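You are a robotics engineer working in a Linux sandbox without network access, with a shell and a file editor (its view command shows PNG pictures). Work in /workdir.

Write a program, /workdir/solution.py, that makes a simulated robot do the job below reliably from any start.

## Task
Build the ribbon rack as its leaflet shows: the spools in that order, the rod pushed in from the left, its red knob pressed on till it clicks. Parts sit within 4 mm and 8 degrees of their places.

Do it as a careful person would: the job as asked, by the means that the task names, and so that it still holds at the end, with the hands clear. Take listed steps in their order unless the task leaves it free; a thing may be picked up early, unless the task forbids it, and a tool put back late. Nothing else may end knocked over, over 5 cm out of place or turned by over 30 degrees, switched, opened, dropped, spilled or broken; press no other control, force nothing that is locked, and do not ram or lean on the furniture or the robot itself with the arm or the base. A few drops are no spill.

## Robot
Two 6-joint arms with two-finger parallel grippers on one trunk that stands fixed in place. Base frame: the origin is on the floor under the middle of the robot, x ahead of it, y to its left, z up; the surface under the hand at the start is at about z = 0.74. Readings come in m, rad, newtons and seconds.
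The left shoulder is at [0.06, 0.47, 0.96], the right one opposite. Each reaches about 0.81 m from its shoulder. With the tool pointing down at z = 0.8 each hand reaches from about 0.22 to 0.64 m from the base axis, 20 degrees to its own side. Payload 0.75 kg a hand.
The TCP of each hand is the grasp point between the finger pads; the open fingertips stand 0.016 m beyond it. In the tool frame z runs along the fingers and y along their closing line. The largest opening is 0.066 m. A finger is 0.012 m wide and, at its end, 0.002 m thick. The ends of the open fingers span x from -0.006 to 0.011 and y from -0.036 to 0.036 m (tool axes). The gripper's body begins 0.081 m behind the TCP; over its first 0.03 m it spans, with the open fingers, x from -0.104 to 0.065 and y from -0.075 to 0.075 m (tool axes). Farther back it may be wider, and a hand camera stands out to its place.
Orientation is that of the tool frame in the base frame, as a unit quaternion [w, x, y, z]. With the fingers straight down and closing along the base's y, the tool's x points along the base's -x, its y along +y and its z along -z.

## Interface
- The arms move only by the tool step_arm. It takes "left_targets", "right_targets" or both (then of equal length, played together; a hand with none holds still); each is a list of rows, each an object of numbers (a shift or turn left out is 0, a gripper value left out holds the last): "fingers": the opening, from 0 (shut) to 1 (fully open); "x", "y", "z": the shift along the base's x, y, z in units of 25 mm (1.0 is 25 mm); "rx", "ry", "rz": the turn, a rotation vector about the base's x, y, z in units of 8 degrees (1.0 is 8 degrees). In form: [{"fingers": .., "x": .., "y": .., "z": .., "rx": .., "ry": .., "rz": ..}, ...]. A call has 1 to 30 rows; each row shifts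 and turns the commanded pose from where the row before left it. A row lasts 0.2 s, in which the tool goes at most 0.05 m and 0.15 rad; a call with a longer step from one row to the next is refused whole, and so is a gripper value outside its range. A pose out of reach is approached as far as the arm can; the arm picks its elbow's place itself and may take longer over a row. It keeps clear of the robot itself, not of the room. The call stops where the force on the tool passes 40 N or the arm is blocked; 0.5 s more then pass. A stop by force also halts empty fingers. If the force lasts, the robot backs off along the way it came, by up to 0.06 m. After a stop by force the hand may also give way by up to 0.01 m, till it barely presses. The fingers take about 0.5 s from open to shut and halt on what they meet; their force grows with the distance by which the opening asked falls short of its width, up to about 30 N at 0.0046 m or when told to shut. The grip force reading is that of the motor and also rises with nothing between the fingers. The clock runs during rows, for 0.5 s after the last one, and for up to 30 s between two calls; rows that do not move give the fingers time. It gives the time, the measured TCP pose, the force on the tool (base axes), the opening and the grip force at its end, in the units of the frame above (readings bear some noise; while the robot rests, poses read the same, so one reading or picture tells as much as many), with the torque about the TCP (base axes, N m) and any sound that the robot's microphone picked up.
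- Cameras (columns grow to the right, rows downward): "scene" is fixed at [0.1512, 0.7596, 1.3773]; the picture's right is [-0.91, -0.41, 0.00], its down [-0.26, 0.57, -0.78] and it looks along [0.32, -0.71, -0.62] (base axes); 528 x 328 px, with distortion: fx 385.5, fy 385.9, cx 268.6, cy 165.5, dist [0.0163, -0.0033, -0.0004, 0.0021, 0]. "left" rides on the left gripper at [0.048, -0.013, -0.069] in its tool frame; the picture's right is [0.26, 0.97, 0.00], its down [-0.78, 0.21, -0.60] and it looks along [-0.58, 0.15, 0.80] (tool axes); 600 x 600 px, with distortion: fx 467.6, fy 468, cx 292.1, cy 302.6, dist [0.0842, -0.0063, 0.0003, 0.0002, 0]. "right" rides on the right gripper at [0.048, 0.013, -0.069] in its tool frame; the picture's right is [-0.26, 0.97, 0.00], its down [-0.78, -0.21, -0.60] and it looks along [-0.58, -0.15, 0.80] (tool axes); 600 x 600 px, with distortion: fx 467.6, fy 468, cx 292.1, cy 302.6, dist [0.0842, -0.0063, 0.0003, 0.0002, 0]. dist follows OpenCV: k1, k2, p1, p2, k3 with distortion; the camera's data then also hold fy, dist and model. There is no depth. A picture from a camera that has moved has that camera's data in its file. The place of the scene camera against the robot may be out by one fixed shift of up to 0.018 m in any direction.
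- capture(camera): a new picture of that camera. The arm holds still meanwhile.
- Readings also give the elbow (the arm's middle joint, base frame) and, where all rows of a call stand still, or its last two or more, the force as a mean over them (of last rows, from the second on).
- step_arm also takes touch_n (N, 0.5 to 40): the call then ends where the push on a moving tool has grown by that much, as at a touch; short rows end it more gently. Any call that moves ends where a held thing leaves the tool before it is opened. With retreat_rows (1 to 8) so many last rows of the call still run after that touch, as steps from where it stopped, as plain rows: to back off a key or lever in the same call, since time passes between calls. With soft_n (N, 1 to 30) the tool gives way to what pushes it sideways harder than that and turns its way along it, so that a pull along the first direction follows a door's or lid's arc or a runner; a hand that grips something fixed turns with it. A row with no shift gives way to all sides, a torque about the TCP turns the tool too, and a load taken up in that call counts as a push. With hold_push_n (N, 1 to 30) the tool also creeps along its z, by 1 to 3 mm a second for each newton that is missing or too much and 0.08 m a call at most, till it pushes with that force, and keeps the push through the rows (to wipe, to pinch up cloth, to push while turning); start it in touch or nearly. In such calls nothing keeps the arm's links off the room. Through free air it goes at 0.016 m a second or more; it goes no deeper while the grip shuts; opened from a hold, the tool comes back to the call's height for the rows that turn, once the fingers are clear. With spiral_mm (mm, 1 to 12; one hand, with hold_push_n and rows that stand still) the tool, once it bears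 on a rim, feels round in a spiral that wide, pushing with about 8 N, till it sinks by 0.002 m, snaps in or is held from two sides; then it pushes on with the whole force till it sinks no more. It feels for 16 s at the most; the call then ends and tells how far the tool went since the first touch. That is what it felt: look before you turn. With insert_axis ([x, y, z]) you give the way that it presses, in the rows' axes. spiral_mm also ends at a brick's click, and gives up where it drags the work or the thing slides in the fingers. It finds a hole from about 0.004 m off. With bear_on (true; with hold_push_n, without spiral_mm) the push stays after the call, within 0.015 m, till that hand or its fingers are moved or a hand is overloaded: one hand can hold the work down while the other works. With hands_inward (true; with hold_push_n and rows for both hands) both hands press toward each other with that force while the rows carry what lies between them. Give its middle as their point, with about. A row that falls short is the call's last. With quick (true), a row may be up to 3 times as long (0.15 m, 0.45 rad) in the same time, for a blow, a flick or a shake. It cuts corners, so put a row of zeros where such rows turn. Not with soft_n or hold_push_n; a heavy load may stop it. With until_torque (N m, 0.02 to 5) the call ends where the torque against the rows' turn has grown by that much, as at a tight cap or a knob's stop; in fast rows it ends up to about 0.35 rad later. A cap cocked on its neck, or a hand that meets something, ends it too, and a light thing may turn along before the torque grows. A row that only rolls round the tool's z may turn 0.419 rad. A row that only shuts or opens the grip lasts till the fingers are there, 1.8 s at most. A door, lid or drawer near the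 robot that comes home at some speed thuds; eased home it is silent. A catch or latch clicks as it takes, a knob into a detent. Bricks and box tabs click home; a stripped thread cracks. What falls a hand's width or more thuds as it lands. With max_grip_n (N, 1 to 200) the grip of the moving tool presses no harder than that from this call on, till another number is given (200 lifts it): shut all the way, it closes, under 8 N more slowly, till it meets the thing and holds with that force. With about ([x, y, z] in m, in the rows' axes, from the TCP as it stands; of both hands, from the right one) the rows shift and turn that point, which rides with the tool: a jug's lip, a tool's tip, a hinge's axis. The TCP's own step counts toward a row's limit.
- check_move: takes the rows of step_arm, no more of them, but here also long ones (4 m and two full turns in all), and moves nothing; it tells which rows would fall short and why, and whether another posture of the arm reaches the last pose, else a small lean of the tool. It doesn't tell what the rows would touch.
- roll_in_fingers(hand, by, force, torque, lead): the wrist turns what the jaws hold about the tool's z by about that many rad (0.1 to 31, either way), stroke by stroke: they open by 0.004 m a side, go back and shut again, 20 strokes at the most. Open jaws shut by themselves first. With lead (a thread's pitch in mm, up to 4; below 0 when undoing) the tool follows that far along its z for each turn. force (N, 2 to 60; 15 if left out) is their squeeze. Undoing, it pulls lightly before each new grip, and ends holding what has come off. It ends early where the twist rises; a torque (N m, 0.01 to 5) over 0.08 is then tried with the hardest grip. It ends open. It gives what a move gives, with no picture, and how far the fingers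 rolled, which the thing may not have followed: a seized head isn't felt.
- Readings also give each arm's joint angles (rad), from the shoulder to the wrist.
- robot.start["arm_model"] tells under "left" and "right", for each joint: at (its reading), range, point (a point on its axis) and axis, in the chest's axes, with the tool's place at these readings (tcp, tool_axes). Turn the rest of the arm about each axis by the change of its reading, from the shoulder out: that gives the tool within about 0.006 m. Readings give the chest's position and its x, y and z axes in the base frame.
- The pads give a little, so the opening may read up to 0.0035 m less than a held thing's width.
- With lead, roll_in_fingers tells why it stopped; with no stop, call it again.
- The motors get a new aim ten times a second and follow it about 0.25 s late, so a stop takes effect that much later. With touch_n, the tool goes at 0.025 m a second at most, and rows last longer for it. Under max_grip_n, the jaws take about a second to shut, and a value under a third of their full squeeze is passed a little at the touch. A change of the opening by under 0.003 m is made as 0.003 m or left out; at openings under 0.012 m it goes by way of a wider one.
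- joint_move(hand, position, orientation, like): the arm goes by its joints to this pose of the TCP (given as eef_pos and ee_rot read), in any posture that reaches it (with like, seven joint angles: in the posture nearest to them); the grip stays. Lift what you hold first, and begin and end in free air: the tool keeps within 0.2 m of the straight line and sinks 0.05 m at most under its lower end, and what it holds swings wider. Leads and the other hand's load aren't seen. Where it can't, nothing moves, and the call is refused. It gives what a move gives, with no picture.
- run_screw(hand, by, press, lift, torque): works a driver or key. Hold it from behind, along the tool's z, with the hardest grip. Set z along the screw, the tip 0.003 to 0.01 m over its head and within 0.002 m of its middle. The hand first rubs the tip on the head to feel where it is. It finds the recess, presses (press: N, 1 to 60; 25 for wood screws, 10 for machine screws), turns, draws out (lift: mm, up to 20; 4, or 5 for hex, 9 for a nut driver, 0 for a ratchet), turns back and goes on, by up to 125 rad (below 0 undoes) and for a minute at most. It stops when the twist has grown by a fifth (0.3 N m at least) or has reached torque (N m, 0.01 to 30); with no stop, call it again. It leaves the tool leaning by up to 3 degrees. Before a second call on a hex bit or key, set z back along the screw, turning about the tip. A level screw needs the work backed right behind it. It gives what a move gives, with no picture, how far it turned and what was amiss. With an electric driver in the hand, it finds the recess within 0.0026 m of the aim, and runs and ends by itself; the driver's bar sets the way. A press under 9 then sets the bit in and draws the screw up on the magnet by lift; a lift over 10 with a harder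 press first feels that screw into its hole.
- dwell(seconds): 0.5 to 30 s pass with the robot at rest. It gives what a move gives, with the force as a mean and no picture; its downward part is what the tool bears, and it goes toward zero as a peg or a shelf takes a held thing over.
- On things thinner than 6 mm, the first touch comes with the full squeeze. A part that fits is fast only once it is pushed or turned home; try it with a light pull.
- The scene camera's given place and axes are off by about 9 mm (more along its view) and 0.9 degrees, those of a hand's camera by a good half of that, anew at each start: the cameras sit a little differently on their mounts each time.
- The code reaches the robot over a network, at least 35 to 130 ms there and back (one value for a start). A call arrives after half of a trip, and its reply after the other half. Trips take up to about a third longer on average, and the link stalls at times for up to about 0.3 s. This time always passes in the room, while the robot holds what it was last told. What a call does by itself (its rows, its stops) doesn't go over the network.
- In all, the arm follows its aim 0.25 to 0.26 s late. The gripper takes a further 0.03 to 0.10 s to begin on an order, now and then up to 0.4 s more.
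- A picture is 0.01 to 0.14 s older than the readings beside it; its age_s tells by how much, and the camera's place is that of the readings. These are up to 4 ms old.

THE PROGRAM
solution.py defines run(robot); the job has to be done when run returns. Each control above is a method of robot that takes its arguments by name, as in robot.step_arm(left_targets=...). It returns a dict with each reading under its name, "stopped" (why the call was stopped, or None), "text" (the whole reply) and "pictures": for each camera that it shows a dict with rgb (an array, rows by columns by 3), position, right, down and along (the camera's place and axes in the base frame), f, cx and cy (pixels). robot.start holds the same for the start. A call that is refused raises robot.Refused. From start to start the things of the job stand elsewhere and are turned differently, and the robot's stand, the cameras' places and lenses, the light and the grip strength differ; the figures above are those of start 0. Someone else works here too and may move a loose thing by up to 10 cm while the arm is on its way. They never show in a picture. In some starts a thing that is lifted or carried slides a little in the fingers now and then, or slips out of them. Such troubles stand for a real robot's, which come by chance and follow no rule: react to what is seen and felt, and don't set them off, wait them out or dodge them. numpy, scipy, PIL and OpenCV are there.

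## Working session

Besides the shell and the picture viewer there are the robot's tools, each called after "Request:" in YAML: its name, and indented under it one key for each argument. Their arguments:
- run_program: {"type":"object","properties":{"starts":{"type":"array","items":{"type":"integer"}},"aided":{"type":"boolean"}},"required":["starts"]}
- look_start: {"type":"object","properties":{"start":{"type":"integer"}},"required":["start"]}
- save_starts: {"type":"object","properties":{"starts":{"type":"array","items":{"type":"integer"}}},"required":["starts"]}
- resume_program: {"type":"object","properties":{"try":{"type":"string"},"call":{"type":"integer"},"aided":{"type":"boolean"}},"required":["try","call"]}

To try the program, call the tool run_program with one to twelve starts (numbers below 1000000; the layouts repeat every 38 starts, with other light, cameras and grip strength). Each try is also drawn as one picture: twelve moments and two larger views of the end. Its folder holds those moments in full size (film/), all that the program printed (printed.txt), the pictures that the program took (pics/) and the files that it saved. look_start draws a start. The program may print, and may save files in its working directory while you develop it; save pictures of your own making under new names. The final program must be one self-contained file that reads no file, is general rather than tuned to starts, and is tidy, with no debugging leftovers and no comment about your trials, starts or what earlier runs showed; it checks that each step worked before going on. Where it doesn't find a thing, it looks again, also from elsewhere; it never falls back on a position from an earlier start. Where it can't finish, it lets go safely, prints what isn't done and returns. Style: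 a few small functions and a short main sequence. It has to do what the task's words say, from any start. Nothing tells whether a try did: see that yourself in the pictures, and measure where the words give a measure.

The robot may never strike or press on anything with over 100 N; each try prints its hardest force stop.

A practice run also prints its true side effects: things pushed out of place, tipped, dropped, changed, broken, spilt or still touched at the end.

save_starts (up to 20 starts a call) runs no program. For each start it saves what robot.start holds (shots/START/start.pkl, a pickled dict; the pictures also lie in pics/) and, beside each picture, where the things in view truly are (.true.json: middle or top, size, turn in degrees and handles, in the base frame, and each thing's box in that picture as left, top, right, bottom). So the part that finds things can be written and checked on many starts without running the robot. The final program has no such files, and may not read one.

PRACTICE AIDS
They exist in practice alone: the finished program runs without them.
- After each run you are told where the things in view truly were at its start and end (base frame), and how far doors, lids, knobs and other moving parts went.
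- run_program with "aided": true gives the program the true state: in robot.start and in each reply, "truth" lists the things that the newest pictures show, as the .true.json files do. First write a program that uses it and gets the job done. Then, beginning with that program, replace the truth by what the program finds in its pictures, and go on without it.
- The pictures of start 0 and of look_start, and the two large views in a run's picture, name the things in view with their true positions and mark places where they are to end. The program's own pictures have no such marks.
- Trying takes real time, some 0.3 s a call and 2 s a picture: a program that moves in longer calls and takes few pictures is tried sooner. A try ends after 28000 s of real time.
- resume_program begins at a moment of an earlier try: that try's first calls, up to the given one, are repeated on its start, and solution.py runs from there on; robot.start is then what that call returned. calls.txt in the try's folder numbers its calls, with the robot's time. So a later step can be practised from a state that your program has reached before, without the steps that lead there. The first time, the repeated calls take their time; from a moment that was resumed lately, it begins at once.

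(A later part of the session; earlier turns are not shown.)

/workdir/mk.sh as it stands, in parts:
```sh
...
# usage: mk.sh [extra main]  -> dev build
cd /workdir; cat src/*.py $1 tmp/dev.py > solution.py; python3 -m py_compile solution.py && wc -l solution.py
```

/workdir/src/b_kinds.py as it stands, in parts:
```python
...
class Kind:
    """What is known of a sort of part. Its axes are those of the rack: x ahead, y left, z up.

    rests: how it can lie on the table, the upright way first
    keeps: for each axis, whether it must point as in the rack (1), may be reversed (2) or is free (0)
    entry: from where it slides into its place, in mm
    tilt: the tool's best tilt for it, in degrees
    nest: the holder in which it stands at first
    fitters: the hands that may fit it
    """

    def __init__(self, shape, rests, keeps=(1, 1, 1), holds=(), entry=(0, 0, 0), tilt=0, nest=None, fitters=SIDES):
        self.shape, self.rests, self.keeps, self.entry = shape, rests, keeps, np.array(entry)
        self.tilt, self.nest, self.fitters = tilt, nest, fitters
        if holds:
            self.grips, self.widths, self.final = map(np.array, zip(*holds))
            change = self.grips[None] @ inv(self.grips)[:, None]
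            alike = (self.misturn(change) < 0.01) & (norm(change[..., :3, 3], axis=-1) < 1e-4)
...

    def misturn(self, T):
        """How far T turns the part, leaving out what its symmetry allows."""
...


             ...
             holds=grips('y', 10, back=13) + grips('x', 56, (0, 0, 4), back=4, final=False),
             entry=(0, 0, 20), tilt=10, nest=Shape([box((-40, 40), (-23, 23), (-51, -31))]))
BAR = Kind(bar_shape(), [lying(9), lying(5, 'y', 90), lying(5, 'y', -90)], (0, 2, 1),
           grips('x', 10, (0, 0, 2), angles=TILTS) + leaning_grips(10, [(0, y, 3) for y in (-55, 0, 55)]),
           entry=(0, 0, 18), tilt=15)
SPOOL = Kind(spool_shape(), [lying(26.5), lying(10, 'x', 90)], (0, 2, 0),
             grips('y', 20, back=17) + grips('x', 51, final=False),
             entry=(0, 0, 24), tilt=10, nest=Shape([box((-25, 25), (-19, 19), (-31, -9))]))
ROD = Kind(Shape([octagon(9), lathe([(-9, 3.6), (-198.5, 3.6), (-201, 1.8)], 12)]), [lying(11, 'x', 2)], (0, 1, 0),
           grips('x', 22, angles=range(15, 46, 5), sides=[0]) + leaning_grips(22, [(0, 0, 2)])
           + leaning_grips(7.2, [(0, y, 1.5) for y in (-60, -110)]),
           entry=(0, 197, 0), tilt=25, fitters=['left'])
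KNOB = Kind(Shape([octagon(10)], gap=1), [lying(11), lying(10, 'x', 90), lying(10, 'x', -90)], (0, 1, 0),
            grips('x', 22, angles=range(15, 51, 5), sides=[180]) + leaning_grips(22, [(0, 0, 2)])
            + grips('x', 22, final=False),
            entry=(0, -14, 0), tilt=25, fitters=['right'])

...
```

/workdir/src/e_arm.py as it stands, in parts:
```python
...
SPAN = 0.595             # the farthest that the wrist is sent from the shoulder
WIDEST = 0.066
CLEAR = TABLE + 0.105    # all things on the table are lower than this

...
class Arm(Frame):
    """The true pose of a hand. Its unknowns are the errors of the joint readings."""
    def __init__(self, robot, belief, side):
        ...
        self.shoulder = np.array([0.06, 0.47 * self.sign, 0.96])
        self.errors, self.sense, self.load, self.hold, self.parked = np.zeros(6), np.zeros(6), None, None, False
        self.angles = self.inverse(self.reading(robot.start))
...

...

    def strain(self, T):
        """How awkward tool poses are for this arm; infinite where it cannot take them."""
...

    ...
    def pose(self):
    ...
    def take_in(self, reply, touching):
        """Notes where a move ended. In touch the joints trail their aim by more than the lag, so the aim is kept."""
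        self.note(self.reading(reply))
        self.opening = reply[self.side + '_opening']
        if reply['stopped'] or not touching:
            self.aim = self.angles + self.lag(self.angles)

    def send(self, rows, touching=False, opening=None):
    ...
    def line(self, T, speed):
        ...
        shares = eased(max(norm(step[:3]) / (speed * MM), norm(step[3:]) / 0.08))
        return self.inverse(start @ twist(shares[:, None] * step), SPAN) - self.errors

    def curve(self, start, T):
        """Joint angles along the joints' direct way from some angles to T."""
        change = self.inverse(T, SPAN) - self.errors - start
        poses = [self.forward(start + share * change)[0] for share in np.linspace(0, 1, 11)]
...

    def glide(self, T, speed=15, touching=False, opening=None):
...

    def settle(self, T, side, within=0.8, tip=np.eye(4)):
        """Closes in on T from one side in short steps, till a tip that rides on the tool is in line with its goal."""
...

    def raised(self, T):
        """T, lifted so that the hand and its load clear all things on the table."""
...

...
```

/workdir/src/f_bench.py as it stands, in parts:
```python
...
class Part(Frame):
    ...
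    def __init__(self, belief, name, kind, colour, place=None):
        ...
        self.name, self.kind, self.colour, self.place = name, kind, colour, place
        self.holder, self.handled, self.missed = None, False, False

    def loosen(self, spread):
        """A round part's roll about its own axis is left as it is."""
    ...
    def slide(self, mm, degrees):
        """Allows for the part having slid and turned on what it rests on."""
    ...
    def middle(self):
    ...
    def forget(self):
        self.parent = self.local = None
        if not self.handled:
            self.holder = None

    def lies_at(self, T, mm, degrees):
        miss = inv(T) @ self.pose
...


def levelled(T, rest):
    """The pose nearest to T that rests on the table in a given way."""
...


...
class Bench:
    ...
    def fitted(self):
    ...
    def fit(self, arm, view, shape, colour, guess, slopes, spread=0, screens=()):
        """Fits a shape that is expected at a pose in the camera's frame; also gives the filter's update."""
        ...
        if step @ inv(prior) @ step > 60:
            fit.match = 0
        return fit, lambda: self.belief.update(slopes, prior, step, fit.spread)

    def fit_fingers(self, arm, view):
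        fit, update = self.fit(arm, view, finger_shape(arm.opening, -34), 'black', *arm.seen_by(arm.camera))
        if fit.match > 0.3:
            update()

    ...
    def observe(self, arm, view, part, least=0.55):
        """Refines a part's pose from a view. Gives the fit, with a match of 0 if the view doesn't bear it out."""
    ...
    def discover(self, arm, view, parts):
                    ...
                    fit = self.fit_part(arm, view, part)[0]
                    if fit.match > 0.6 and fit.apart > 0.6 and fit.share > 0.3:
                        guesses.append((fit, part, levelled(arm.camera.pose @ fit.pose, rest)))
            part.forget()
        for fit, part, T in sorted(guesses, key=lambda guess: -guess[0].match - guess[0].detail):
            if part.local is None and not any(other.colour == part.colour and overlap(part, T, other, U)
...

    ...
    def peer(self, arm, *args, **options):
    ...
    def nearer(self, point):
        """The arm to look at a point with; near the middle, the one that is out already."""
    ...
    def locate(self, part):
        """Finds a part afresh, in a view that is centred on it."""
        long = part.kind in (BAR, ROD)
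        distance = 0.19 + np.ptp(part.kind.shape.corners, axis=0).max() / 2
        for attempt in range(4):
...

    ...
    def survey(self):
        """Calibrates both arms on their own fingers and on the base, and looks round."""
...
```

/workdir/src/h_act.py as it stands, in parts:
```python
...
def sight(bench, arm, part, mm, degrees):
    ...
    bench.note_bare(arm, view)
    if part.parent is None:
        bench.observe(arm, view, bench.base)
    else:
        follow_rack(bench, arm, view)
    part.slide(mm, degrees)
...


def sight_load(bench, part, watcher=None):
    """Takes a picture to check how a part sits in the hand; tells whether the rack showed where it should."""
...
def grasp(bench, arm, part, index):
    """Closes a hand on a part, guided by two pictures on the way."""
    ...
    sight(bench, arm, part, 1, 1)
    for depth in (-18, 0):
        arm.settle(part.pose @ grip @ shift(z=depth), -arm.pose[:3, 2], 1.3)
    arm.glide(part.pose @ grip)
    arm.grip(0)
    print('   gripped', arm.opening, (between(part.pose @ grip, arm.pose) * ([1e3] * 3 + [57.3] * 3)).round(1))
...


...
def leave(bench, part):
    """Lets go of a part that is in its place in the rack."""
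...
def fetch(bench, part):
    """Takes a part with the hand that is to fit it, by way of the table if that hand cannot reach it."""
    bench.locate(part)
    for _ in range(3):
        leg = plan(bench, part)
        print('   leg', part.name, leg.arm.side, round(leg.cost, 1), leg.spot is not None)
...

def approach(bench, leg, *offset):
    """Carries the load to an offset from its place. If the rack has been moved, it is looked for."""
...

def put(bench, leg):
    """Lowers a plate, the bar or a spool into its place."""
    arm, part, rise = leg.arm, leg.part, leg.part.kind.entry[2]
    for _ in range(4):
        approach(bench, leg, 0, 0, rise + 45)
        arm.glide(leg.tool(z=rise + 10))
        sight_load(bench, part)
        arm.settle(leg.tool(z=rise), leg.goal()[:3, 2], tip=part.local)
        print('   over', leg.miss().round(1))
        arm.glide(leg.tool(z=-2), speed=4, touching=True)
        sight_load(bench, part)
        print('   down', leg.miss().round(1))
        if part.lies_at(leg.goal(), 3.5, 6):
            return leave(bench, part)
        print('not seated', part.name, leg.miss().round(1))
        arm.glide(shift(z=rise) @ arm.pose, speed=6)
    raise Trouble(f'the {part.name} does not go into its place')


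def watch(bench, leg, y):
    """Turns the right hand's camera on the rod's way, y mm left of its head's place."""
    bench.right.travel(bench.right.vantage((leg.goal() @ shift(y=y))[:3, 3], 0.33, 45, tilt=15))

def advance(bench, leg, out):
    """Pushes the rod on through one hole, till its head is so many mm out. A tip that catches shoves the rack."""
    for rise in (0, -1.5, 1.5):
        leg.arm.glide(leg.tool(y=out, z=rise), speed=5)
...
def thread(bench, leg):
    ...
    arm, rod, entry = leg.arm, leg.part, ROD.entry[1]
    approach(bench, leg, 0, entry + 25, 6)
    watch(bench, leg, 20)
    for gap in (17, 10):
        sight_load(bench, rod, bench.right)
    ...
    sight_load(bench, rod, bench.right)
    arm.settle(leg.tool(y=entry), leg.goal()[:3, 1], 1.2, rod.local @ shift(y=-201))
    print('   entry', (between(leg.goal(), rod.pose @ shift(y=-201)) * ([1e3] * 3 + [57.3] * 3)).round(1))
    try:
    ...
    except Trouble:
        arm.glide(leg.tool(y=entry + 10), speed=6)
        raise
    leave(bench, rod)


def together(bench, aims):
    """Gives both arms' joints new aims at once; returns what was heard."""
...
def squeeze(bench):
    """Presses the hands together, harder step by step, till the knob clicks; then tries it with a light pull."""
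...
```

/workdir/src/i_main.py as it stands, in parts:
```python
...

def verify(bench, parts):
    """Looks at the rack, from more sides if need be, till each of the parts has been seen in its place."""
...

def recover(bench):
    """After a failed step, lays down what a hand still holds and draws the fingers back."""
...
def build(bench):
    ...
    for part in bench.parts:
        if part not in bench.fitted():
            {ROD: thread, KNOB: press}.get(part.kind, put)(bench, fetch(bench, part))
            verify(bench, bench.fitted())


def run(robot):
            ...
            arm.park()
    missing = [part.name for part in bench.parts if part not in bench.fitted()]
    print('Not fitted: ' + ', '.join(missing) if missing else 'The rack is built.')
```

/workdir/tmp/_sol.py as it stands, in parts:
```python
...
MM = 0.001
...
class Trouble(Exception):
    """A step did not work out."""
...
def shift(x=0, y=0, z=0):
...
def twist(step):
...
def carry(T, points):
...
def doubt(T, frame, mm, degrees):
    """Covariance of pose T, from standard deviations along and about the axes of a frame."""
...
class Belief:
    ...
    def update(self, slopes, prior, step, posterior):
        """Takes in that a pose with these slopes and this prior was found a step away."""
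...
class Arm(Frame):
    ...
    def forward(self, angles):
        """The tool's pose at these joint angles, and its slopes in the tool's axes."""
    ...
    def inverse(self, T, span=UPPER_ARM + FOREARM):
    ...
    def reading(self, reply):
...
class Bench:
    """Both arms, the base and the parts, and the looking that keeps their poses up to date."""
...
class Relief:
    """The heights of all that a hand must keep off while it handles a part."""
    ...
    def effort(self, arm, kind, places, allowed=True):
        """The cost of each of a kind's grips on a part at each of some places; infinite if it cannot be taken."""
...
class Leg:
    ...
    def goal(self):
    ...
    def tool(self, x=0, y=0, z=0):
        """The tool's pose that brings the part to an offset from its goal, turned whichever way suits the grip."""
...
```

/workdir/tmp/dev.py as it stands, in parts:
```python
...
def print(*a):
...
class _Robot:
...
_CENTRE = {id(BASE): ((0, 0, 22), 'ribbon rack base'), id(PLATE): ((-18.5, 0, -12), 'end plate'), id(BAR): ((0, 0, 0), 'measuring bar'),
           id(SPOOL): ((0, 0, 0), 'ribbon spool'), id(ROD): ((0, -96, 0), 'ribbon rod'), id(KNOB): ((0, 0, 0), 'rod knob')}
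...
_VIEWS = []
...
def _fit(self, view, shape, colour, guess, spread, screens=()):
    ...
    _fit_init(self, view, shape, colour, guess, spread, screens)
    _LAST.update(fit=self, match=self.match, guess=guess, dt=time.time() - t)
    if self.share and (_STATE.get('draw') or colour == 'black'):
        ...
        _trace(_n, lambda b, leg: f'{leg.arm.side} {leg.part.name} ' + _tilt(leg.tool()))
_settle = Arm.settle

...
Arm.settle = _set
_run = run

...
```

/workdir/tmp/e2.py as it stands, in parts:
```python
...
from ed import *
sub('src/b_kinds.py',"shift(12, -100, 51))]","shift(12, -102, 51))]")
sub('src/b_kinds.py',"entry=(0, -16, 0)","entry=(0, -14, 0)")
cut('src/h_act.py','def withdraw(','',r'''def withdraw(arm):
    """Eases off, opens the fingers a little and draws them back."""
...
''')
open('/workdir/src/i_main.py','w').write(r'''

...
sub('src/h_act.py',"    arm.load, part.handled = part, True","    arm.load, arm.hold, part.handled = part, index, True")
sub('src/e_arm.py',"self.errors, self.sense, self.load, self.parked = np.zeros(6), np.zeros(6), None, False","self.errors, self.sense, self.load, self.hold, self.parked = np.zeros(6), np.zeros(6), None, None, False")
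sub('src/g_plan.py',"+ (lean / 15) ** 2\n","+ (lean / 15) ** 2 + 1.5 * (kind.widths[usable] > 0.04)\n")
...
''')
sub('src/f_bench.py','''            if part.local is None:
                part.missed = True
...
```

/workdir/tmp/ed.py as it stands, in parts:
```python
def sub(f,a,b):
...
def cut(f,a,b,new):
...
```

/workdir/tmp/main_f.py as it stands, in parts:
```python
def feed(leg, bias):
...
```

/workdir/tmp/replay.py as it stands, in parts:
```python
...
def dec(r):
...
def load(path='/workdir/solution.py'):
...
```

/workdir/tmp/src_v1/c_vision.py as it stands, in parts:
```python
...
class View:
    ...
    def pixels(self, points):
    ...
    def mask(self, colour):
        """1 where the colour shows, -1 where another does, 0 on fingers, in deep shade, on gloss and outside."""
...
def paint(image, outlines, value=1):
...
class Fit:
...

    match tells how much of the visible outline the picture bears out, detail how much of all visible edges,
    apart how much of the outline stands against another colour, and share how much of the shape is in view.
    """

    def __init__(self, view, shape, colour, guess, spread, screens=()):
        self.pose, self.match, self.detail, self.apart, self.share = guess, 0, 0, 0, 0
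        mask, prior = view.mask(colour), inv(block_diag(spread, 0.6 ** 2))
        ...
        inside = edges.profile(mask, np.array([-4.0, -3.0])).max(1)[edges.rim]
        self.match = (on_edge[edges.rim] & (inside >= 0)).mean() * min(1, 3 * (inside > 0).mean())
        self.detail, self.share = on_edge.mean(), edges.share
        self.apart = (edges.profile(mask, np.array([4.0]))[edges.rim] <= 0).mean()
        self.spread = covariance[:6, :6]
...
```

View /workdir/tmp/a.png

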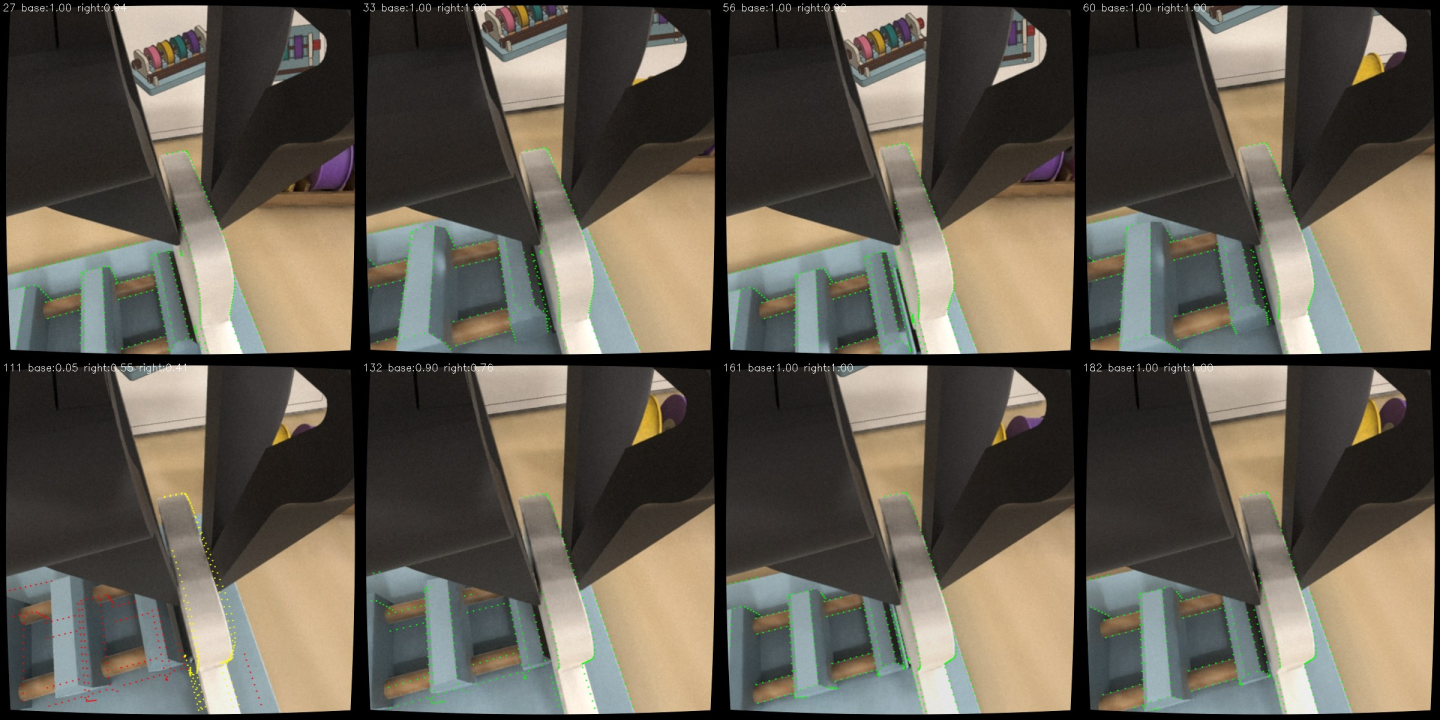

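```bash
cd /workdir; n=$(grep -n 'locate.* base' runs/021_start13/log.txt | sed -n 2p | cut -d: -f1); sed -n "$((n-12)),$((n+16))p" runs/021_start13/log.txt | cut -c1-170; n=$(grep -n 'locate.* base' runs/021_start8/log.txt | sed -n 2p | cut -d: -f1); sed -n "$((n-9)),$((n+3))p" runs/021_start8/log.txt | cut -c1-170; grep -E 'squeeze|^   on|^   entry|^   out|^pull' runs/021_start2/log.txt | sed 's/\.0,/,/g; s/\.0\]/]/g' | cut -c1-150 | awk 'NR<12 || NR%3==0'
```

```text
   ov71 #231 r teal spool       ok m 0.71 d 0.70 sh 0.81 step [-0.8  0.3 -0.4  0.6 -0.   0.1] at [455.6 -63.2 863.4] yaw -89.0 ERR [-0.4  8.8  1.4] (yaw -4.0 tilt 91)
   ov72 #233 r pink spool       NO m 0.50 d 0.57 sh 0.47 step [ 0.1 -0.4  0.3 -0.  -0.   0.1] at [452.    7.3 790.9] yaw 90.4 ERR [-3.   9.3 -0.1] (yaw 0.0 tilt 90)
   ov72 #233 r yellow spool     ok m 0.69 d 0.81 sh 0.53 step [ 0.3 -0.1  0.3  0.1  0.  -0.1] at [452.9 -29.  791.6] yaw 91.2 ERR [-2.1  9.   0.6] (yaw 0.0 tilt 90)
   ov72 #233 r teal spool       ok m 0.85 d 0.88 sh 0.81 step [ 0.5  0.  -0.5 -0.   0.   0. ] at [450.9 -63.4 822.8] yaw -89.5 ERR [-1.1  8.6  0.8] (yaw 0.0 tilt 90)
   settle 3 calls, left over [-0.2 -0.1  2.8 -0.3 -0.2  0.1]
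   over [ 0.3 -0.  26.8]
   ov73 #238 r measuring bar    NO m 0.90 d 1.00 sh 0.11 step [-0.2  0.   0.  -0.  -0.1 -0. ] at [400.6 -47.2 775.5] yaw 90.6 ERR [-1.4  7.8 -0.5] (yaw -90.0 tilt 0)
   ov73 #238 r yellow spool     ok m 1.00 d 0.95 sh 0.46 step [ 0.3 -0.3  0.1  0.1  0.  -0. ] at [453.  -29.2 791.6] yaw 91.2 ERR [-2.   8.8  0.6] (yaw 0.0 tilt 90)
   ov73 #238 r teal spool       ok m 0.83 d 0.87 sh 0.72 step [ 0.1  0.  -0.1 -0.   0.  -0. ] at [452.9 -64.5 791.6] yaw -89.4 ERR [-1.1  8.5  0.6] (yaw 2.0 tilt 90)
   down [-0.2  0.5  0.3]
   == verify #242 t=484 
   ov74 #245 r base             NO m 0.52 d 0.94 sh 0.59 step [-1.2 -0.5  0.3 -0.   0.   0.2] at [441.  -47.1 762.2] yaw 90.5 ERR [-2.   8.9  0.2] (yaw -90.0 tilt 0)
   == locate #245 t=492 base
   ov75 #247 r knob             ok m 0.98 d 0.95 sh 1.00 step [ 2.9 -0.3  0.4 -0.1 -0.1  0.3] at [357.6  90.  751. ] yaw -121.8 ERR [-3.4  5.   0. ] (yaw 128.0 tilt 90)
   ov76 #249 r rod              ok m 0.94 d 0.94 sh 0.29 step [ 0.  -0.2  0.1 -0.  -0.   0.1] at [262.5  38.  747.2] yaw 111.7 ERR [-2.5  3.  -0.8] (yaw 112.0 tilt 92)
   ov76 #249 r knob             ok m 0.90 d 0.88 sh 0.91 step [-0.  -0.2  0.4 -0.1  0.  -0.1] at [357.5  90.  751. ] yaw -121.9 ERR [-3.5  5.   0. ] (yaw 128.0 tilt 90)
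   ov77 #251 r knob             ok m 1.00 d 0.81 sh 1.00 step [-1.  -0.6  0.  -0.1  0.1 -0.1] at [357.5  90.  751. ] yaw -122.0 ERR [-3.5  5.   0. ] (yaw 128.0 tilt 90)
   ov78 #253 r rod              ok m 0.95 d 0.94 sh 1.00 step [ 0.3 -0.  -0.2 -0.  -0.  -0. ] at [262.4  38.  747.3] yaw 111.7 ERR [-2.6  3.  -0.7] (yaw 112.0 tilt 92)
   ov78 #253 r knob             ok m 1.00 d 0.96 sh 1.00 step [-0.  -0.1  0.3 -0.1  0.   0. ] at [357.6  90.1 751. ] yaw -122.0 ERR [-3.4  5.1  0. ] (yaw 128.0 tilt 90)
   ov79 #256 l rod              ok m 0.78 d 0.81 sh 1.00 step [-0.2  0.7 -0.3  0.1  0.1  0.3] at [262.4  38.  747.2] yaw 111.7 ERR [-2.6  3.  -0.8] (yaw 112.0 tilt 92)
   ov79 #256 l knob             ok m 0.89 d 0.84 sh 1.00 step [-0.1  0.1  0.1  0.   0.  -0.1] at [357.5  90.  751. ] yaw -122.0 ERR [-3.5  5.   0. ] (yaw 128.0 tilt 90)
   ov80 #259 r purple spool     ok m 0.72 d 0.62 sh 0.73 step [-0.4 -3.7 -0.7 -0.3  0.1 -0.3] at [ 530.8 -250.8  771.4] yaw 73.4 ERR [ 2.8 11.2  0.4] (yaw -16.0 tilt 90)
   ov80 #259 r rod              ok m 0.79 d 0.86 sh 0.22 step [ 0.6  1.9  2.5  0.2 -0.1 -0.1] at [262.4  38.1 747.2] yaw 111.7 ERR [-2.6  3.1 -0.8] (yaw 112.0 tilt 92)
   ov81 #262 l knob             ok m 0.94 d 0.95 sh 1.00 step [ 0.3  0.7 -0.1 -0.  -0.  -0.1] at [357.6  90.1 751. ] yaw -122.0 ERR [-3.4  5.1  0. ] (yaw 128.0 tilt 90)
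   ov82 #265 r rod              ok m 0.99 d 0.95 sh 1.00 step [-1.4  1.9  1.1  0.  -0.2  0.4] at [262.5  38.  747.3] yaw 111.7 ERR [-2.5  3.  -0.7] (yaw 112.0 tilt 92)
   ov82 #265 r knob             ok m 1.00 d 0.86 sh 1.00 step [ 0.1 -0.1 -0.1 -0.  -0.   0.1] at [357.5  90.  751. ] yaw -122.0 ERR [-3.5  5.   0. ] (yaw 128.0 tilt 90)
   ov83 #268 l rod              ok m 0.67 d 0.68 sh 1.00 step [-0.9  0.8 -0.2  0.2  0.3  0.4] at [262.4  38.  747.2] yaw 111.8 ERR [-2.6  3.  -0.8] (yaw 112.0 tilt 92)
   ov83 #268 l knob             ok m 1.00 d 0.90 sh 1.00 step [-0.2  0.3  0.2 -0.   0.1 -0.1] at [357.4  90.  751.1] yaw -122.0 ERR [-3.6  5.   0.1] (yaw 128.0 tilt 90)
   ov86 #276 l rod              ok m 1.00 d 1.00 sh 0.60 step [ 1.3 -2.2  1.  -0.3 -0.1 -0.2] at [262.4  37.9 747.2] yaw 111.8 ERR [-2.6  2.9 -0.8] (yaw 112.0 tilt 92)
   ov81 #296 r measuring bar    ok m 0.81 d 0.97 sh 0.74 step [ 0.1  0.1 -0.  -0.3 -0.2  0. ] at [358.1 -50.5 780.4] yaw 89.3 ERR [ 4.1  3.5 -0.6] (yaw -91.0 tilt 3)
   ov81 #296 r pink spool       ok m 0.95 d 0.77 sh 0.86 step [-0.1  0.1  0.3 -0.1 -0.  -0.4] at [407.2   4.4 791.2] yaw 90.1 ERR [2.2 4.4 0.2] (yaw 0.0 tilt 90)
   ov81 #296 r yellow spool     ok m 0.73 d 0.82 sh 0.85 step [-0.4 -0.1 -0.2 -0.1 -0.  -0.4] at [407.8 -32.4 791.2] yaw 90.2 ERR [2.8 3.6 0.2] (yaw 180.0 tilt 90)
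   ov81 #296 r teal spool       ok m 0.96 d 0.87 sh 0.87 step [-0.1  0.1  0.3 -0.1 -0.  -0. ] at [407.9 -68.3 791.5] yaw 90.3 ERR [3.9 4.7 0.5] (yaw -1.0 tilt 90)
   ov82 #299 l base             ok m 0.86 d 0.92 sh 0.42 step [ 3.  -0.1  1.4 -0.  -0.2 -0. ] at [397.  -50.8 762.2] yaw 90.2 ERR [4.  3.2 0.2] (yaw -90.0 tilt 0)
   ov82 #299 l measuring bar    ok m 0.73 d 0.93 sh 0.94 step [ 0.2 -0.4 -0.1  0.8  0.4  0.2] at [359.3 -51.2 780.3] yaw 89.4 ERR [ 5.3  2.8 -0.7] (yaw -91.0 tilt 3)
   ov83 #302 r base             ok m 0.92 d 0.89 sh 0.54 step [-0.1 -0.8  0.4 -0.1 -0.1  0. ] at [396.7 -51.2 762.2] yaw 90.2 ERR [3.7 2.8 0.2] (yaw -90.0 tilt 0)
   ov83 #302 r measuring bar    ok m 0.93 d 0.94 sh 0.97 step [ 0.9  0.5 -0.4  0.3 -3.3  0. ] at [359.8 -51.2 780.1] yaw 89.5 ERR [ 5.8  2.8 -0.9] (yaw -91.0 tilt 3)
   ov84 #304 r base             NO m 0.45 d 0.91 sh 0.52 step [-0.3  1.1 -0.5 -0.1  0.   0.1] at [396.7 -51.3 762.2] yaw 90.2 ERR [3.7 2.7 0.2] (yaw -90.0 tilt 0)
   == locate #304 t=543 base
   ov86 #308 r rod              NO m 1.00 d 1.00 sh 0.08 step [-1.   0.5  0.1  0.   0.   0.1] at [224.2 139.4 747.4] yaw 102.0 ERR [ 2.2  1.4 -0.6] (yaw 102.0 tilt 92)
   ov87 #310 r purple spool     ok m 0.97 d 0.76 sh 0.60 step [ 1.2 -0.9  1.1  0.1 -0.2 -0.1] at [ 457.5 -232.1  771.7] yaw 98.6 ERR [5.5 4.9 0.7] (yaw 8.0 tilt 90)
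   ov87 #310 r rod              ok m 0.88 d 0.84 sh 1.00 step [-2.5 -0.4  1.2  0.   0.1  0.2] at [224.2 139.3 747.4] yaw 102.0 ERR [ 2.2  1.3 -0.6] (yaw 102.0 tilt 92)
   entry [ 0.8 -3.7  1.5 -0.3 -0.1  0.2]
   out 180 [  1.7 179.7  -0. ] at [438.6  89.1 762.5] yaw 90.6 ERR [-3.4 -2.9  0.5] (yaw -89.0 tilt 0)
   out 154 [ -0.3 154.3   0.4] at [438.5  89.  762.5] yaw 90.6 ERR [-3.5 -3.   0.5] (yaw -89.0 tilt 0)
   out 118 [  0.6 116.5  -0.5] at [438.9  89.3 762.5] yaw 90.8 ERR [-3.1 -2.7  0.5] (yaw -89.0 tilt 0)
   out 82 [ 0.2 83.  -0.7] at [438.9  89.4 762.5] yaw 90.8 ERR [-3.1 -2.6  0.5] (yaw -89.0 tilt 0)
   out 46 [-0.6 46.9  0.7] at [438.9  89.6 762.5] yaw 90.7 ERR [-3.1 -2.4  0.5] (yaw -89.0 tilt 0)
   out 10 [ 0.5 14.5 -0.1] at [439.2  89.5 762.5] yaw 90.7 ERR [-2.8 -2.5  0.5] (yaw -89.0 tilt 0)
   out -1 [ 0.8 -0.8 -0.4] at [439.2  89.3 762.5] yaw 90.6 ERR [-2.8 -2.7  0.5] (yaw -89.0 tilt 0)
   entry [ -1.6 -14.4  -0.3]
   on [ 1.5 -8.2 -0.9]
   squeeze [[-8, 2, -4, -2, -1, -8], [3, -0, 3, 5, -16, -1]] [ -1.5 207.    0.8] None
   squeeze [[-15, 4, -7, -4, -5, -5], [7, 2, 1, 9, -21, -4]] [ -2.4 206.8   0.5] None
   squeeze [[-35, 10, -15, -13, -10, -10], [22, 3, -5, 7, -23, 9]] [ -3.7 204.6   2.1] None
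   squeeze [[-49, 13, -21, -16, -3, -2], [29, -3, 4, 12, -26, 1]] [ -3.  200.7   1.6] None
   squeeze [[-65, 9, -13, -21, -17, 0], [37, -4, 1, 17, -22, 0]] [ -2.6 200.2   1.9] None
   squeeze [[-76, 5, -4, -27, -10, -7], [44, 0, -7, 27, -15, 4]] [ -0.5 198.8   0.9] None
pull -0.9 None
   squeeze [[-4, 6, -11, 5, 11, -16], [4, 6, -11, 2, 1, 2]] [  2.8 199.9  -0.3] None
   squeeze [[-23, 5, -5, -12, -15, -10], [18, 15, -33, 8, 3, 1]] [  2.4 199.1   0.1] None
   squeeze [[-42, 3, -5, -17, -6, -8], [40, 7, -14, 14, -13, 3]] [ -0.1 197.2  -1.6] None
   squeeze [[-61, 1, -3, -25, -1, 0], [58, 2, -10, 15, -4, 6]] [  0.9 196.5  -0.4] None
   squeeze [[-80, -1, -4, -26, 1, -4], [74, -0, -12, 18, 3, -1]] [  1.5 196.2  -0.3] None
   squeeze [[-95, -2, -3, -29, 7, -8], [85, 1, -15, 30, -1, 0]] [  2.7 195.3  -0.6] snap
```

```bash
cd /workdir; cat > tmp/kp.py <<'EOF'
import sys,pickle,numpy as np
sys.path.insert(0,'/workdir/tmp')
import replay
from scipy.spatial.transform import Rotation
m=replay.load()
np.set_printoptions(precision=2,suppress=True,linewidth=200)
for run in sys.argv[1:]:
    L=pickle.load(open(run+'/log.pkl','rb'))
    class R: start=replay.dec(L[0][2])
    b=m.Bench(R); arms={a.side:a for a in b.arms}
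    X={s:[] for s in arms};Y={s:[] for s in arms}; last={}
    for i,(n,kw,r) in enumerate(L):
        if n!='step_arm': continue
        for s,a in arms.items():
            q=a.inverse(a.reading(r)); T,J=a.forward(q); Rm=T[:3,:3]
            tau=J.T@np.r_[Rm.T@r[s+'_force'],Rm.T@r[s+'_ft_torque']]
            rows=kw.get(s+'_targets')
            if rows and s in last and len(kw)==2 and 'left_targets' in kw and 'right_targets' in kw:
                d=np.zeros(6)
                for w in rows: d+=[w.get(k,0) for k in ('x','y','z','rx','ry','rz')]
                du=np.linalg.solve(J,np.r_[Rm.T@d[:3]*.025,Rm.T@d[3:]*np.radians(8)])
                X[s].append(du-(q-last[s][0])); Y[s].append(tau-last[s][1]); Jy=J.T@np.r_[Rm.T@[0,1,0],0,0,0]; last[s+'J']=Jy
            last[s]=(q,tau)
    for s in arms:
        x,y=np.cumsum(X[s],0),np.cumsum(Y[s],0)
        print(run,s,len(x),'kp',np.array([-np.polyfit(x[:,j],y[:,j],1)[0] for j in range(6)]),'corr',np.array([np.corrcoef(x[:,j],y[:,j])[0,1] for j in range(6)]),'Jy',last[s+'J'])
EOF
python3 tmp/kp.py runs/020_start4 runs/021_start2
```

```text
runs/020_start4 left 20 kp [ 62.86  60.13 257.51  62.36  69.57  14.07] corr [-0.94 -0.54 -0.85 -0.9  -0.41 -0.74] Jy [0.4  0.09 0.2  0.13 0.05 0.  ]
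runs/020_start4 right 20 kp [ 92.62  51.91 140.59  38.38  47.59   7.28] corr [-0.98 -0.57 -0.75 -0.94 -0.32 -0.62] Jy [ 0.4  -0.09 -0.2   0.13 -0.06  0.  ]
runs/021_start2 left 38 kp [ 71.59  66.76 181.12  48.01  84.35   3.09] corr [-0.97 -0.56 -0.84 -0.89 -0.51 -0.17] Jy [ 0.4   0.07  0.17  0.12  0.01 -0.  ]
runs/021_start2 right 38 kp [ 78.11  46.75 168.97  45.8   36.74  11.5 ] corr [-0.95 -0.59 -0.78 -0.89 -0.14 -0.79] Jy [ 0.4  -0.1  -0.2   0.11 -0.07  0.  ]
```

```bash
cd /workdir; cat > tmp/e3.py <<'EOF'
import sys; sys.path.insert(0,'/workdir/tmp')
from ed import *
# vision
sub('src/c_vision.py','''    match tells how much of the visible outline the picture bears out, detail how much of all visible edges,
    apart how much of the outline stands against another colour, and share how much of the shape is in view.
''','''    outline tells how much of the visible outline the picture bears out in the right colour, detail how much of
    all visible edges, apart how much of the outline stands against another colour, and share how much of the
    shape is in view. match sums it up; gloss at a grazing angle hides the colour, but not the edges.
''')
sub('src/c_vision.py',"self.pose, self.match, self.detail, self.apart, self.share = guess, 0, 0, 0, 0","self.pose, self.match, self.outline, self.detail, self.apart, self.share = guess, 0, 0, 0, 0, 0")
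sub('src/c_vision.py','''        self.match = (on_edge[edges.rim] & (inside >= 0)).mean() * min(1, 3 * (inside > 0).mean())
        self.detail, self.share = on_edge.mean(), edges.share
''','''        self.outline = (on_edge[edges.rim] & (inside >= 0)).mean() * min(1, 3 * (inside > 0).mean())
        self.detail, self.share = on_edge.mean(), edges.share
        area = mask[paint(np.zeros_like(mask), [view.pixels(carry(self.pose, solid)) for solid in shape.solids]) > 0]
        self.match = max(self.outline, (self.detail - 0.2) * ((area > 0).sum() > (area < 0).sum() / 3))
''')
sub('src/f_bench.py',"            fit.match = 0\n        return fit, lambda","            fit.match = fit.outline = 0\n        return fit, lambda")
sub('src/f_bench.py',"if fit.match > 0.3:\n            update()","if fit.outline > 0.3:\n            update()")
sub('src/f_bench.py',"if fit.match > 0.6 and fit.apart","if fit.outline > 0.6 and fit.apart")
sub('src/f_bench.py',"-guess[0].match - guess[0].detail","-guess[0].outline - guess[0].detail")
cut('src/f_bench.py','    def lies_at(','def levelled','''    def lies_at(self, T, mm):
        """Whether neither the part's middle nor its ends are farther than this from where a pose has them."""
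        miss = inv(T) @ self.pose
        return max(norm(miss[:3, 3]), self.kind.misturn(miss) * self.kind.length / 2) < mm * MM


''')
sub('src/f_bench.py',"self.holder, self.handled, self.missed = None, False, False","self.holder, self.handled, self.missed, self.seated = None, False, False, False")
sub('src/f_bench.py',"        self.parent = self.local = None\n","        self.parent, self.local, self.seated = None, None, False\n")
sub('src/f_bench.py',"0.19 + np.ptp(part.kind.shape.corners, axis=0).max() / 2","0.19 + part.kind.length / 2")
sub('src/b_kinds.py',"self.tilt, self.nest, self.fitters = tilt, nest, fitters","self.tilt, self.nest, self.fitters, self.length = tilt, nest, fitters, np.ptp(shape.corners, axis=0).max()")
sub('src/b_kinds.py',"entry: from where it slides into its place, in mm","entry: how far it is from its place when it first meets the rack, in mm")
sub('src/b_kinds.py',"entry=(0, 0, 20)","entry=(0, 0, 16)")
sub('src/b_kinds.py',"entry=(0, 0, 18)","entry=(0, 0, 14.5)")
sub('src/b_kinds.py',"entry=(0, 0, 24)","entry=(0, 0, 19.5)")
sub('src/b_kinds.py',"entry=(0, 197, 0)","entry=(0, 192, 0)")
sub('src/b_kinds.py',"entry=(0, -14, 0)","entry=(0, -10, 0)")
# arm
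cut('src/e_arm.py','    def settle(','    def raised(','''    def feed(self, T, side, rim=0, tip=np.eye(4)):
        """Brings the tool to T from one side, in short steps that trim out what the joints' friction leaves over.

        A tip that rides on the tool is kept in line till it is past a rim, so many mm short of its goal; from
        there on the hole guides it. Gives the mm that are left where it is held up.
        """
        trim, gaps, wanted = np.zeros(3), [], None
        while len(gaps) < 30:
            miss = ((self.pose - T) @ tip)[:3, 3] / MM
            gaps.append(miss @ side)
            astray, guided = miss - gaps[-1] * side, gaps[-1] < rim - 3
            if gaps[-1] < 1 or len(gaps) > 5 and gaps[-5] - gaps[-1] < 1:
                break
            behind = 0 if wanted is None else gaps[-1] - wanted
            trim = np.clip(trim - 0.6 * (behind * side + astray * (not guided)), -6, 6)
            wanted = max(0, gaps[-1] - (5 if guided else 3 if norm(astray) < 1.2 else 1.5))
            self.send(self.rows([self.joints(shift(*trim + wanted * side) @ T)]), touching=True)
            print('   feed', (miss @ T[:3, :3] * 0 + miss).round(1))
        return gaps[-1]

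    def feel(self, side):
        """Presses the load against a rim and feels round for the hole."""
        reply = self.robot.step_arm(**{self.side + '_targets': [{}, {}]}, hold_push_n=6, spiral_mm=5,
                                    insert_axis=(-side).tolist())
        self.take_in(reply, touching=False)

    def give(self, force):
        """How far the joints' aim must lie beyond them for the tool to press with a force."""
        T, slopes = self.forward(self.angles)
        return force @ T[:3, :3] @ slopes[:3] / STIFFNESS

''')
sub('src/e_arm.py',"WIDEST = 0.066\n","STIFFNESS = np.array([80, 200, 200, 55, 60, 15])    # of the joints, in N m / rad\nWIDEST = 0.066\n")
sub('src/e_arm.py','''    def strain(self, T):''','''    def joints(self, T):
        """The joints' readings at which the tool truly is at T."""
        return self.inverse(T, SPAN) - self.errors

    def strain(self, T):''')
sub('src/e_arm.py',"return self.inverse(start @ twist(shares[:, None] * step), SPAN) - self.errors","return self.joints(start @ twist(shares[:, None] * step))")
sub('src/e_arm.py',"change = self.inverse(T, SPAN) - self.errors - start","change = self.joints(T) - start")
sub('src/e_arm.py',"        self.opening = reply[self.side + '_opening']\n","        self.opening, self.heard = reply[self.side + '_opening'], self.heard + str(reply.get('heard') or '')\n")
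sub('src/e_arm.py',"self.errors, self.sense, self.load, self.hold, self.parked = np.zeros(6), np.zeros(6), None, None, False","self.errors, self.sense = np.zeros(6), np.zeros(6)\n        self.load, self.hold, self.parked, self.heard = None, None, False, ''")
# act
sub('src/h_act.py','''    for depth in (-18, 0):
        arm.settle(part.pose @ grip @ shift(z=depth), -arm.pose[:3, 2], 1.3)
    arm.glide(part.pose @ grip)
''','''    arm.feed(part.pose @ grip, -arm.pose[:3, 2])
''')
sub('src/h_act.py',"    bench.locate(part)\n    for _ in range(3):\n        leg","    if part.parent is None:\n        bench.locate(part)\n    for _ in range(3):\n        leg")
cut('src/h_act.py','def put(','def watch(','''def put(bench, leg):
    """Lowers a plate, the bar or a spool into its place."""
    arm, part, rim = leg.arm, leg.part, leg.part.kind.entry[2]
    for _ in range(4):
        approach(bench, leg, 0, 0, rim + 50)
        arm.glide(leg.tool(z=rim + 16))
        sight_load(bench, part)
        up = leg.goal()[:3, 2]
        if arm.feed(leg.tool(z=-2), up, rim + 2, part.local) > 6:
            print('held up', part.name, leg.miss().round(1))
            arm.feel(up)
            arm.feed(leg.tool(z=-2), up, rim + 2, part.local)
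        sight_load(bench, part)
        print('   down', leg.miss().round(1))
        if part.lies_at(leg.goal(), 3):
            return leave(bench, part)
        print('not seated', part.name, leg.miss().round(1))
        arm.glide(shift(z=rim) @ arm.pose, speed=6)
    raise Trouble(f'the {part.name} does not go into its place')


''')
sub('src/h_act.py',"for rise in (0, -1.5, 1.5):","for rise in (0.5, -1, 2):")
sub('src/h_act.py',"approach(bench, leg, 0, entry + 25, 6)","approach(bench, leg, 0, entry + 32, 6)")
sub('src/h_act.py',"for gap in (17, 10):","for gap in (24, 16):")
sub('src/h_act.py',"    arm.settle(leg.tool(y=entry), leg.goal()[:3, 1], 1.2, rod.local @ shift(y=-201))\n","    arm.feed(leg.tool(y=entry + 2, z=0.5), leg.goal()[:3, 1], tip=rod.local @ shift(y=-201))\n")
sub('src/h_act.py',"arm.glide(leg.tool(y=entry + 10), speed=6)\n        raise\n    leave","arm.glide(leg.tool(y=entry + 15), speed=6)\n        raise\n    leave")
cut('src/h_act.py','def together(','',r'''def squeeze(bench, starts, force):
    """Both hands press toward each other along the rod with a force; gives how much nearer they have come."""
    def closed():
        return (starts[0] - starts[1] - bench.left.pose + bench.right.pose)[:3, 3] @ way

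    way = bench.base.pose[:3, 1]
    rows = [arm.rows([arm.joints(pose(-arm.sign * way * closed() / 2) @ start) + arm.give(-arm.sign * way * force)])
            for arm, start in zip(bench.arms, starts)]
    left, right = (some + [{}] * (max(map(len, rows)) - len(some)) for some in rows)
    reply = bench.robot.step_arm(left_targets=left, right_targets=right)
    for arm in bench.arms:
        arm.take_in(reply, touching=True)
    print('   squeeze', force, [((a.pose - s)[:3, 3] * 1e3).round(1) for a, s in zip(bench.arms, starts)], round(closed() * 1e3, 1), reply.get('heard'))
    if reply['stopped']:
        raise Trouble(f'the arms stopped: {reply["stopped"]}')
    return closed()


def click(bench):
    """Presses harder step by step till the knob is heard to click, then tries it with a light pull."""
    starts = [arm.pose for arm in bench.arms]
    for force in range(2, 27, 2):
        squeeze(bench, starts, force)
        if 'snap' in bench.right.heard or 'click' in bench.right.heard:
            eased_off, pulled, _ = (squeeze(bench, starts, force) for force in (0, -3, 0))
            return eased_off - pulled < 3 * MM
    squeeze(bench, starts, 0)
    return False


def press(bench, leg):
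    """Presses the knob onto the rod's tip while the left hand holds the rod's head."""
    arm, knob, rod, entry = leg.arm, leg.part, bench.parts[-2], KNOB.entry[1]
    approach(bench, leg, 0, entry - 35, 8)
    grasp(bench, bench.left, rod, Relief(bench, rod).effort(bench.left, ROD, rod.pose[None], ROD.final).argmin())
    try:
        for rise in (0.8, 1.5, 0):
            arm.glide(leg.tool(y=entry - 15), speed=6)
            sight_load(bench, knob)
            arm.heard = ''
            arm.feed(leg.tool(y=-3, z=rise), -leg.goal()[:3, 1], -entry - 3, knob.local)
            print('   on', leg.miss().round(1))
            if click(bench):
                return leave(bench, knob)
            print('no click')
        raise Trouble('the knob does not click')
    except Trouble:
        arm.glide(leg.tool(y=entry - 15), speed=6)
        raise
    finally:
        leave(bench, rod)
''')
cut('src/i_main.py','def verify(','def recover(','''def verify(bench):
    """Looks at the rack, from more sides if need be, till each of its parts has been seen in its place."""
    doubtful, seen = bench.fitted(), set()
    for arm, aside, heading in [(None, 0, 0), (bench.left, 0.05, -60), (bench.right, -0.05, 60), (None, 0, -30)]:
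        point = bench.base.middle() + (0, aside, 0)
        arm = arm or bench.nearer(point)
        view = bench.peer(arm, point, 0.27, heading)
        bench.base.slide(2, 1)
        if not bench.observe(arm, view, bench.base).match:
            bench.locate(bench.base)
            continue
        for part in doubtful:
            part.loosen(doubt(part.local, part.local, 1, 1.5))
            part.seated = False
            if bench.observe(arm, view, part).match:
                seen.add(part)
                part.seated = part.lies_at(bench.base.pose @ part.place, 3.5)
        doubtful = [part for part in doubtful if not part.seated]
        if not doubtful:
            return
    for part in set(doubtful) - seen:
        part.forget()
    raise Trouble('not in place: ' + ', '.join(part.name for part in doubtful))


''')
sub('src/i_main.py','''        if part not in bench.fitted():
            {ROD: thread, KNOB: press}.get(part.kind, put)(bench, fetch(bench, part))
            verify(bench, bench.fitted())
''','''        if not part.seated:
            {ROD: thread, KNOB: press}.get(part.kind, put)(bench, fetch(bench, part))
            verify(bench)
''')
sub('src/i_main.py',"if part not in bench.fitted()]","if not part.seated]")
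cut('tmp/dev.py','_settle = Arm.settle','_run = run','')
sub('tmp/dev.py',"_LAST.update(fit=self, match=self.match,","_LAST.update(fit=self, match=self.outline,")
EOF
python3 tmp/e3.py; ./mk.sh; cat > tmp/ds.py <<'EOF'
"""ds.py: discovery statistics: replays the first calls of runs, printing all guesses"""
import sys,pickle,numpy as np,os
sys.path.insert(0,'/workdir/tmp')
import replay
out=[]
for run in sys.argv[1:]:
    m=replay.load(); m._flush=lambda:m._VIEWS.clear(); m._dump=lambda b:0
    L=pickle.load(open(run+'/log.pkl','rb'))
    truth={(t['name'],tuple(t['centre'])) for n,k,r in L[:18] for t in r.get('truth') or []}
    fp=m.Bench.fit_part; dis=m.Bench.discover; on=[0]
    def fit_part(s,arm,view,part):
        r=fp(s,arm,view,part); f=r[0]
        if sys._getframe(1).f_code.co_name=='discover' and f.outline>0.5 and f.apart>0.5 and f.share>0.3:
            c,name=m._CENTRE[id(part.kind)]; p=m.carry(arm.camera.pose@f.pose,np.array([c])*1e-3)[0]
            d=min([np.linalg.norm(p-t[1]) for t in truth if t[0]==name]+[9])
            out.append((name,d<0.02,round(f.outline,2),round(f.detail,2),round(f.apart,2),round(f.share,2),run[-7:],view.n,p.round(2)[:2].tolist()))
        return r
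    m.Bench.fit_part=fit_part
    try:
        b=m.Bench(m._Robot(replay.R(L[:18]))); b.survey()
    except replay.End: pass
pickle.dump(out,open('/workdir/tmp/ds.pkl','wb'))
for name in sorted({o[0] for o in out}):
    for ok in (True,False):
        v=sorted({(round(o[2]+o[3],2),)+o[2:6] for o in out if o[0]==name and o[1]==ok},reverse=True)
        print(name,ok,len(v),' '.join('%.2f+%.2f/%.1f'%(x[1],x[2],x[4]) for x in v[:22]))
EOF
cd tmp/rp && python3 ../ds.py /workdir/runs/021_start*
```

```text
1611 solution.py
end plate True 15 0.99+0.98/0.8 0.93+0.99/0.8 0.99+0.92/0.7 0.97+0.93/0.8 0.96+0.89/0.8 0.91+0.93/0.8 0.90+0.94/0.5 0.88+0.94/0.8 0.98+0.81/0.8 0.79+0.91/0.7 0.74+0.80/0.5 0.70+0.64/0.8 0.68+0.59/0.7 0.55+0.51/0.8 0.53+0.52/0.8
end plate False 26 0.93+0.85/1.0 0.93+0.83/0.8 0.92+0.81/0.8 0.76+0.76/0.4 0.74+0.75/0.9 0.74+0.73/0.8 0.74+0.72/0.8 1.00+0.45/0.4 0.71+0.69/0.8 0.68+0.71/0.7 0.68+0.67/0.7 0.80+0.50/0.3 0.89+0.37/0.5 0.70+0.55/0.9 0.63+0.62/1.0 0.63+0.59/0.8 0.60+0.60/0.5 0.66+0.51/0.8 0.68+0.47/0.7 0.57+0.57/0.8 0.56+0.55/0.8 0.55+0.53/0.7
measuring bar True 9 1.00+1.00/0.7 0.98+0.99/0.6 0.98+0.93/0.7 0.92+0.93/1.0 0.91+0.93/1.0 0.95+0.88/1.0 0.81+0.97/0.8 0.88+0.73/0.9 0.76+0.64/1.0
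measuring bar False 11 0.97+0.99/0.6 0.79+0.93/1.0 0.76+0.75/1.0 0.74+0.76/1.0 0.75+0.74/1.0 0.54+0.85/1.0 0.65+0.68/1.0 0.63+0.58/1.0 0.56+0.55/1.0 0.53+0.52/1.0 0.51+0.50/1.0
ribbon rack base True 26 0.98+0.91/0.9 0.97+0.90/0.7 1.00+0.86/0.8 1.00+0.86/0.7 1.00+0.85/0.8 1.00+0.85/0.7 1.00+0.83/0.9 1.00+0.83/0.7 1.00+0.82/0.9 0.97+0.85/0.9 0.95+0.82/0.9 0.93+0.82/0.7 0.89+0.86/0.9 1.00+0.54/0.8 1.00+0.51/0.8 1.00+0.51/0.7 0.99+0.52/0.9 1.00+0.50/0.8 1.00+0.49/0.8 1.00+0.49/0.7 0.97+0.51/0.9 0.99+0.48/0.9
ribbon rack base False 2 0.70+0.45/0.8 0.70+0.35/0.8
ribbon rod True 14 0.99+0.95/1.0 0.98+0.96/0.7 0.96+0.94/1.0 0.95+0.95/1.0 0.95+0.94/0.7 0.90+0.90/0.6 0.87+0.86/1.0 0.79+0.74/1.0 0.78+0.73/0.8 0.75+0.75/1.0 0.74+0.76/1.0 0.73+0.73/1.0 0.71+0.69/1.0 0.70+0.69/1.0
ribbon rod False 7 0.83+0.82/0.8 0.82+0.82/0.6 0.73+0.72/0.9 0.67+0.68/0.5 0.65+0.65/0.8 0.57+0.64/1.0 0.51+0.51/0.6
ribbon spool True 41 1.00+1.00/0.5 0.94+0.98/0.8 0.93+0.99/0.9 0.96+0.95/0.9 0.98+0.91/0.7 0.96+0.93/0.9 0.87+1.00/0.8 0.98+0.86/0.9 1.00+0.82/0.8 0.95+0.84/0.9 0.87+0.92/0.8 0.86+0.93/0.8 0.85+0.93/0.8 0.76+0.97/1.0 0.84+0.87/0.6 0.88+0.79/0.9 0.87+0.80/0.9 0.77+0.89/0.8 0.89+0.74/0.9 0.77+0.86/0.9 0.90+0.72/0.9 0.91+0.70/0.8
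ribbon spool False 16 0.83+0.96/0.7 0.80+0.96/0.7 0.80+0.93/1.0 0.80+0.92/0.8 0.76+0.93/1.0 0.85+0.82/0.5 0.77+0.88/0.9 0.75+0.85/0.8 0.72+0.83/0.9 0.71+0.84/0.9 0.75+0.79/0.9 0.71+0.81/0.9 0.67+0.84/0.9 0.57+0.76/0.8 0.52+0.77/0.9 0.69+0.49/0.5
rod knob True 20 1.00+0.94/1.0 1.00+0.92/1.0 0.98+0.92/1.0 1.00+0.85/1.0 1.00+0.83/1.0 0.89+0.91/1.0 0.94+0.82/1.0 0.94+0.80/1.0 0.87+0.71/1.0 0.90+0.67/1.0 0.89+0.66/1.0 0.89+0.64/1.0 0.84+0.66/1.0 0.81+0.65/1.0 0.81+0.61/1.0 0.80+0.62/1.0 0.72+0.61/1.0 0.77+0.51/1.0 0.67+0.54/1.0 0.55+0.49/1.0
rod knob False 1 1.00+0.81/1.0
```

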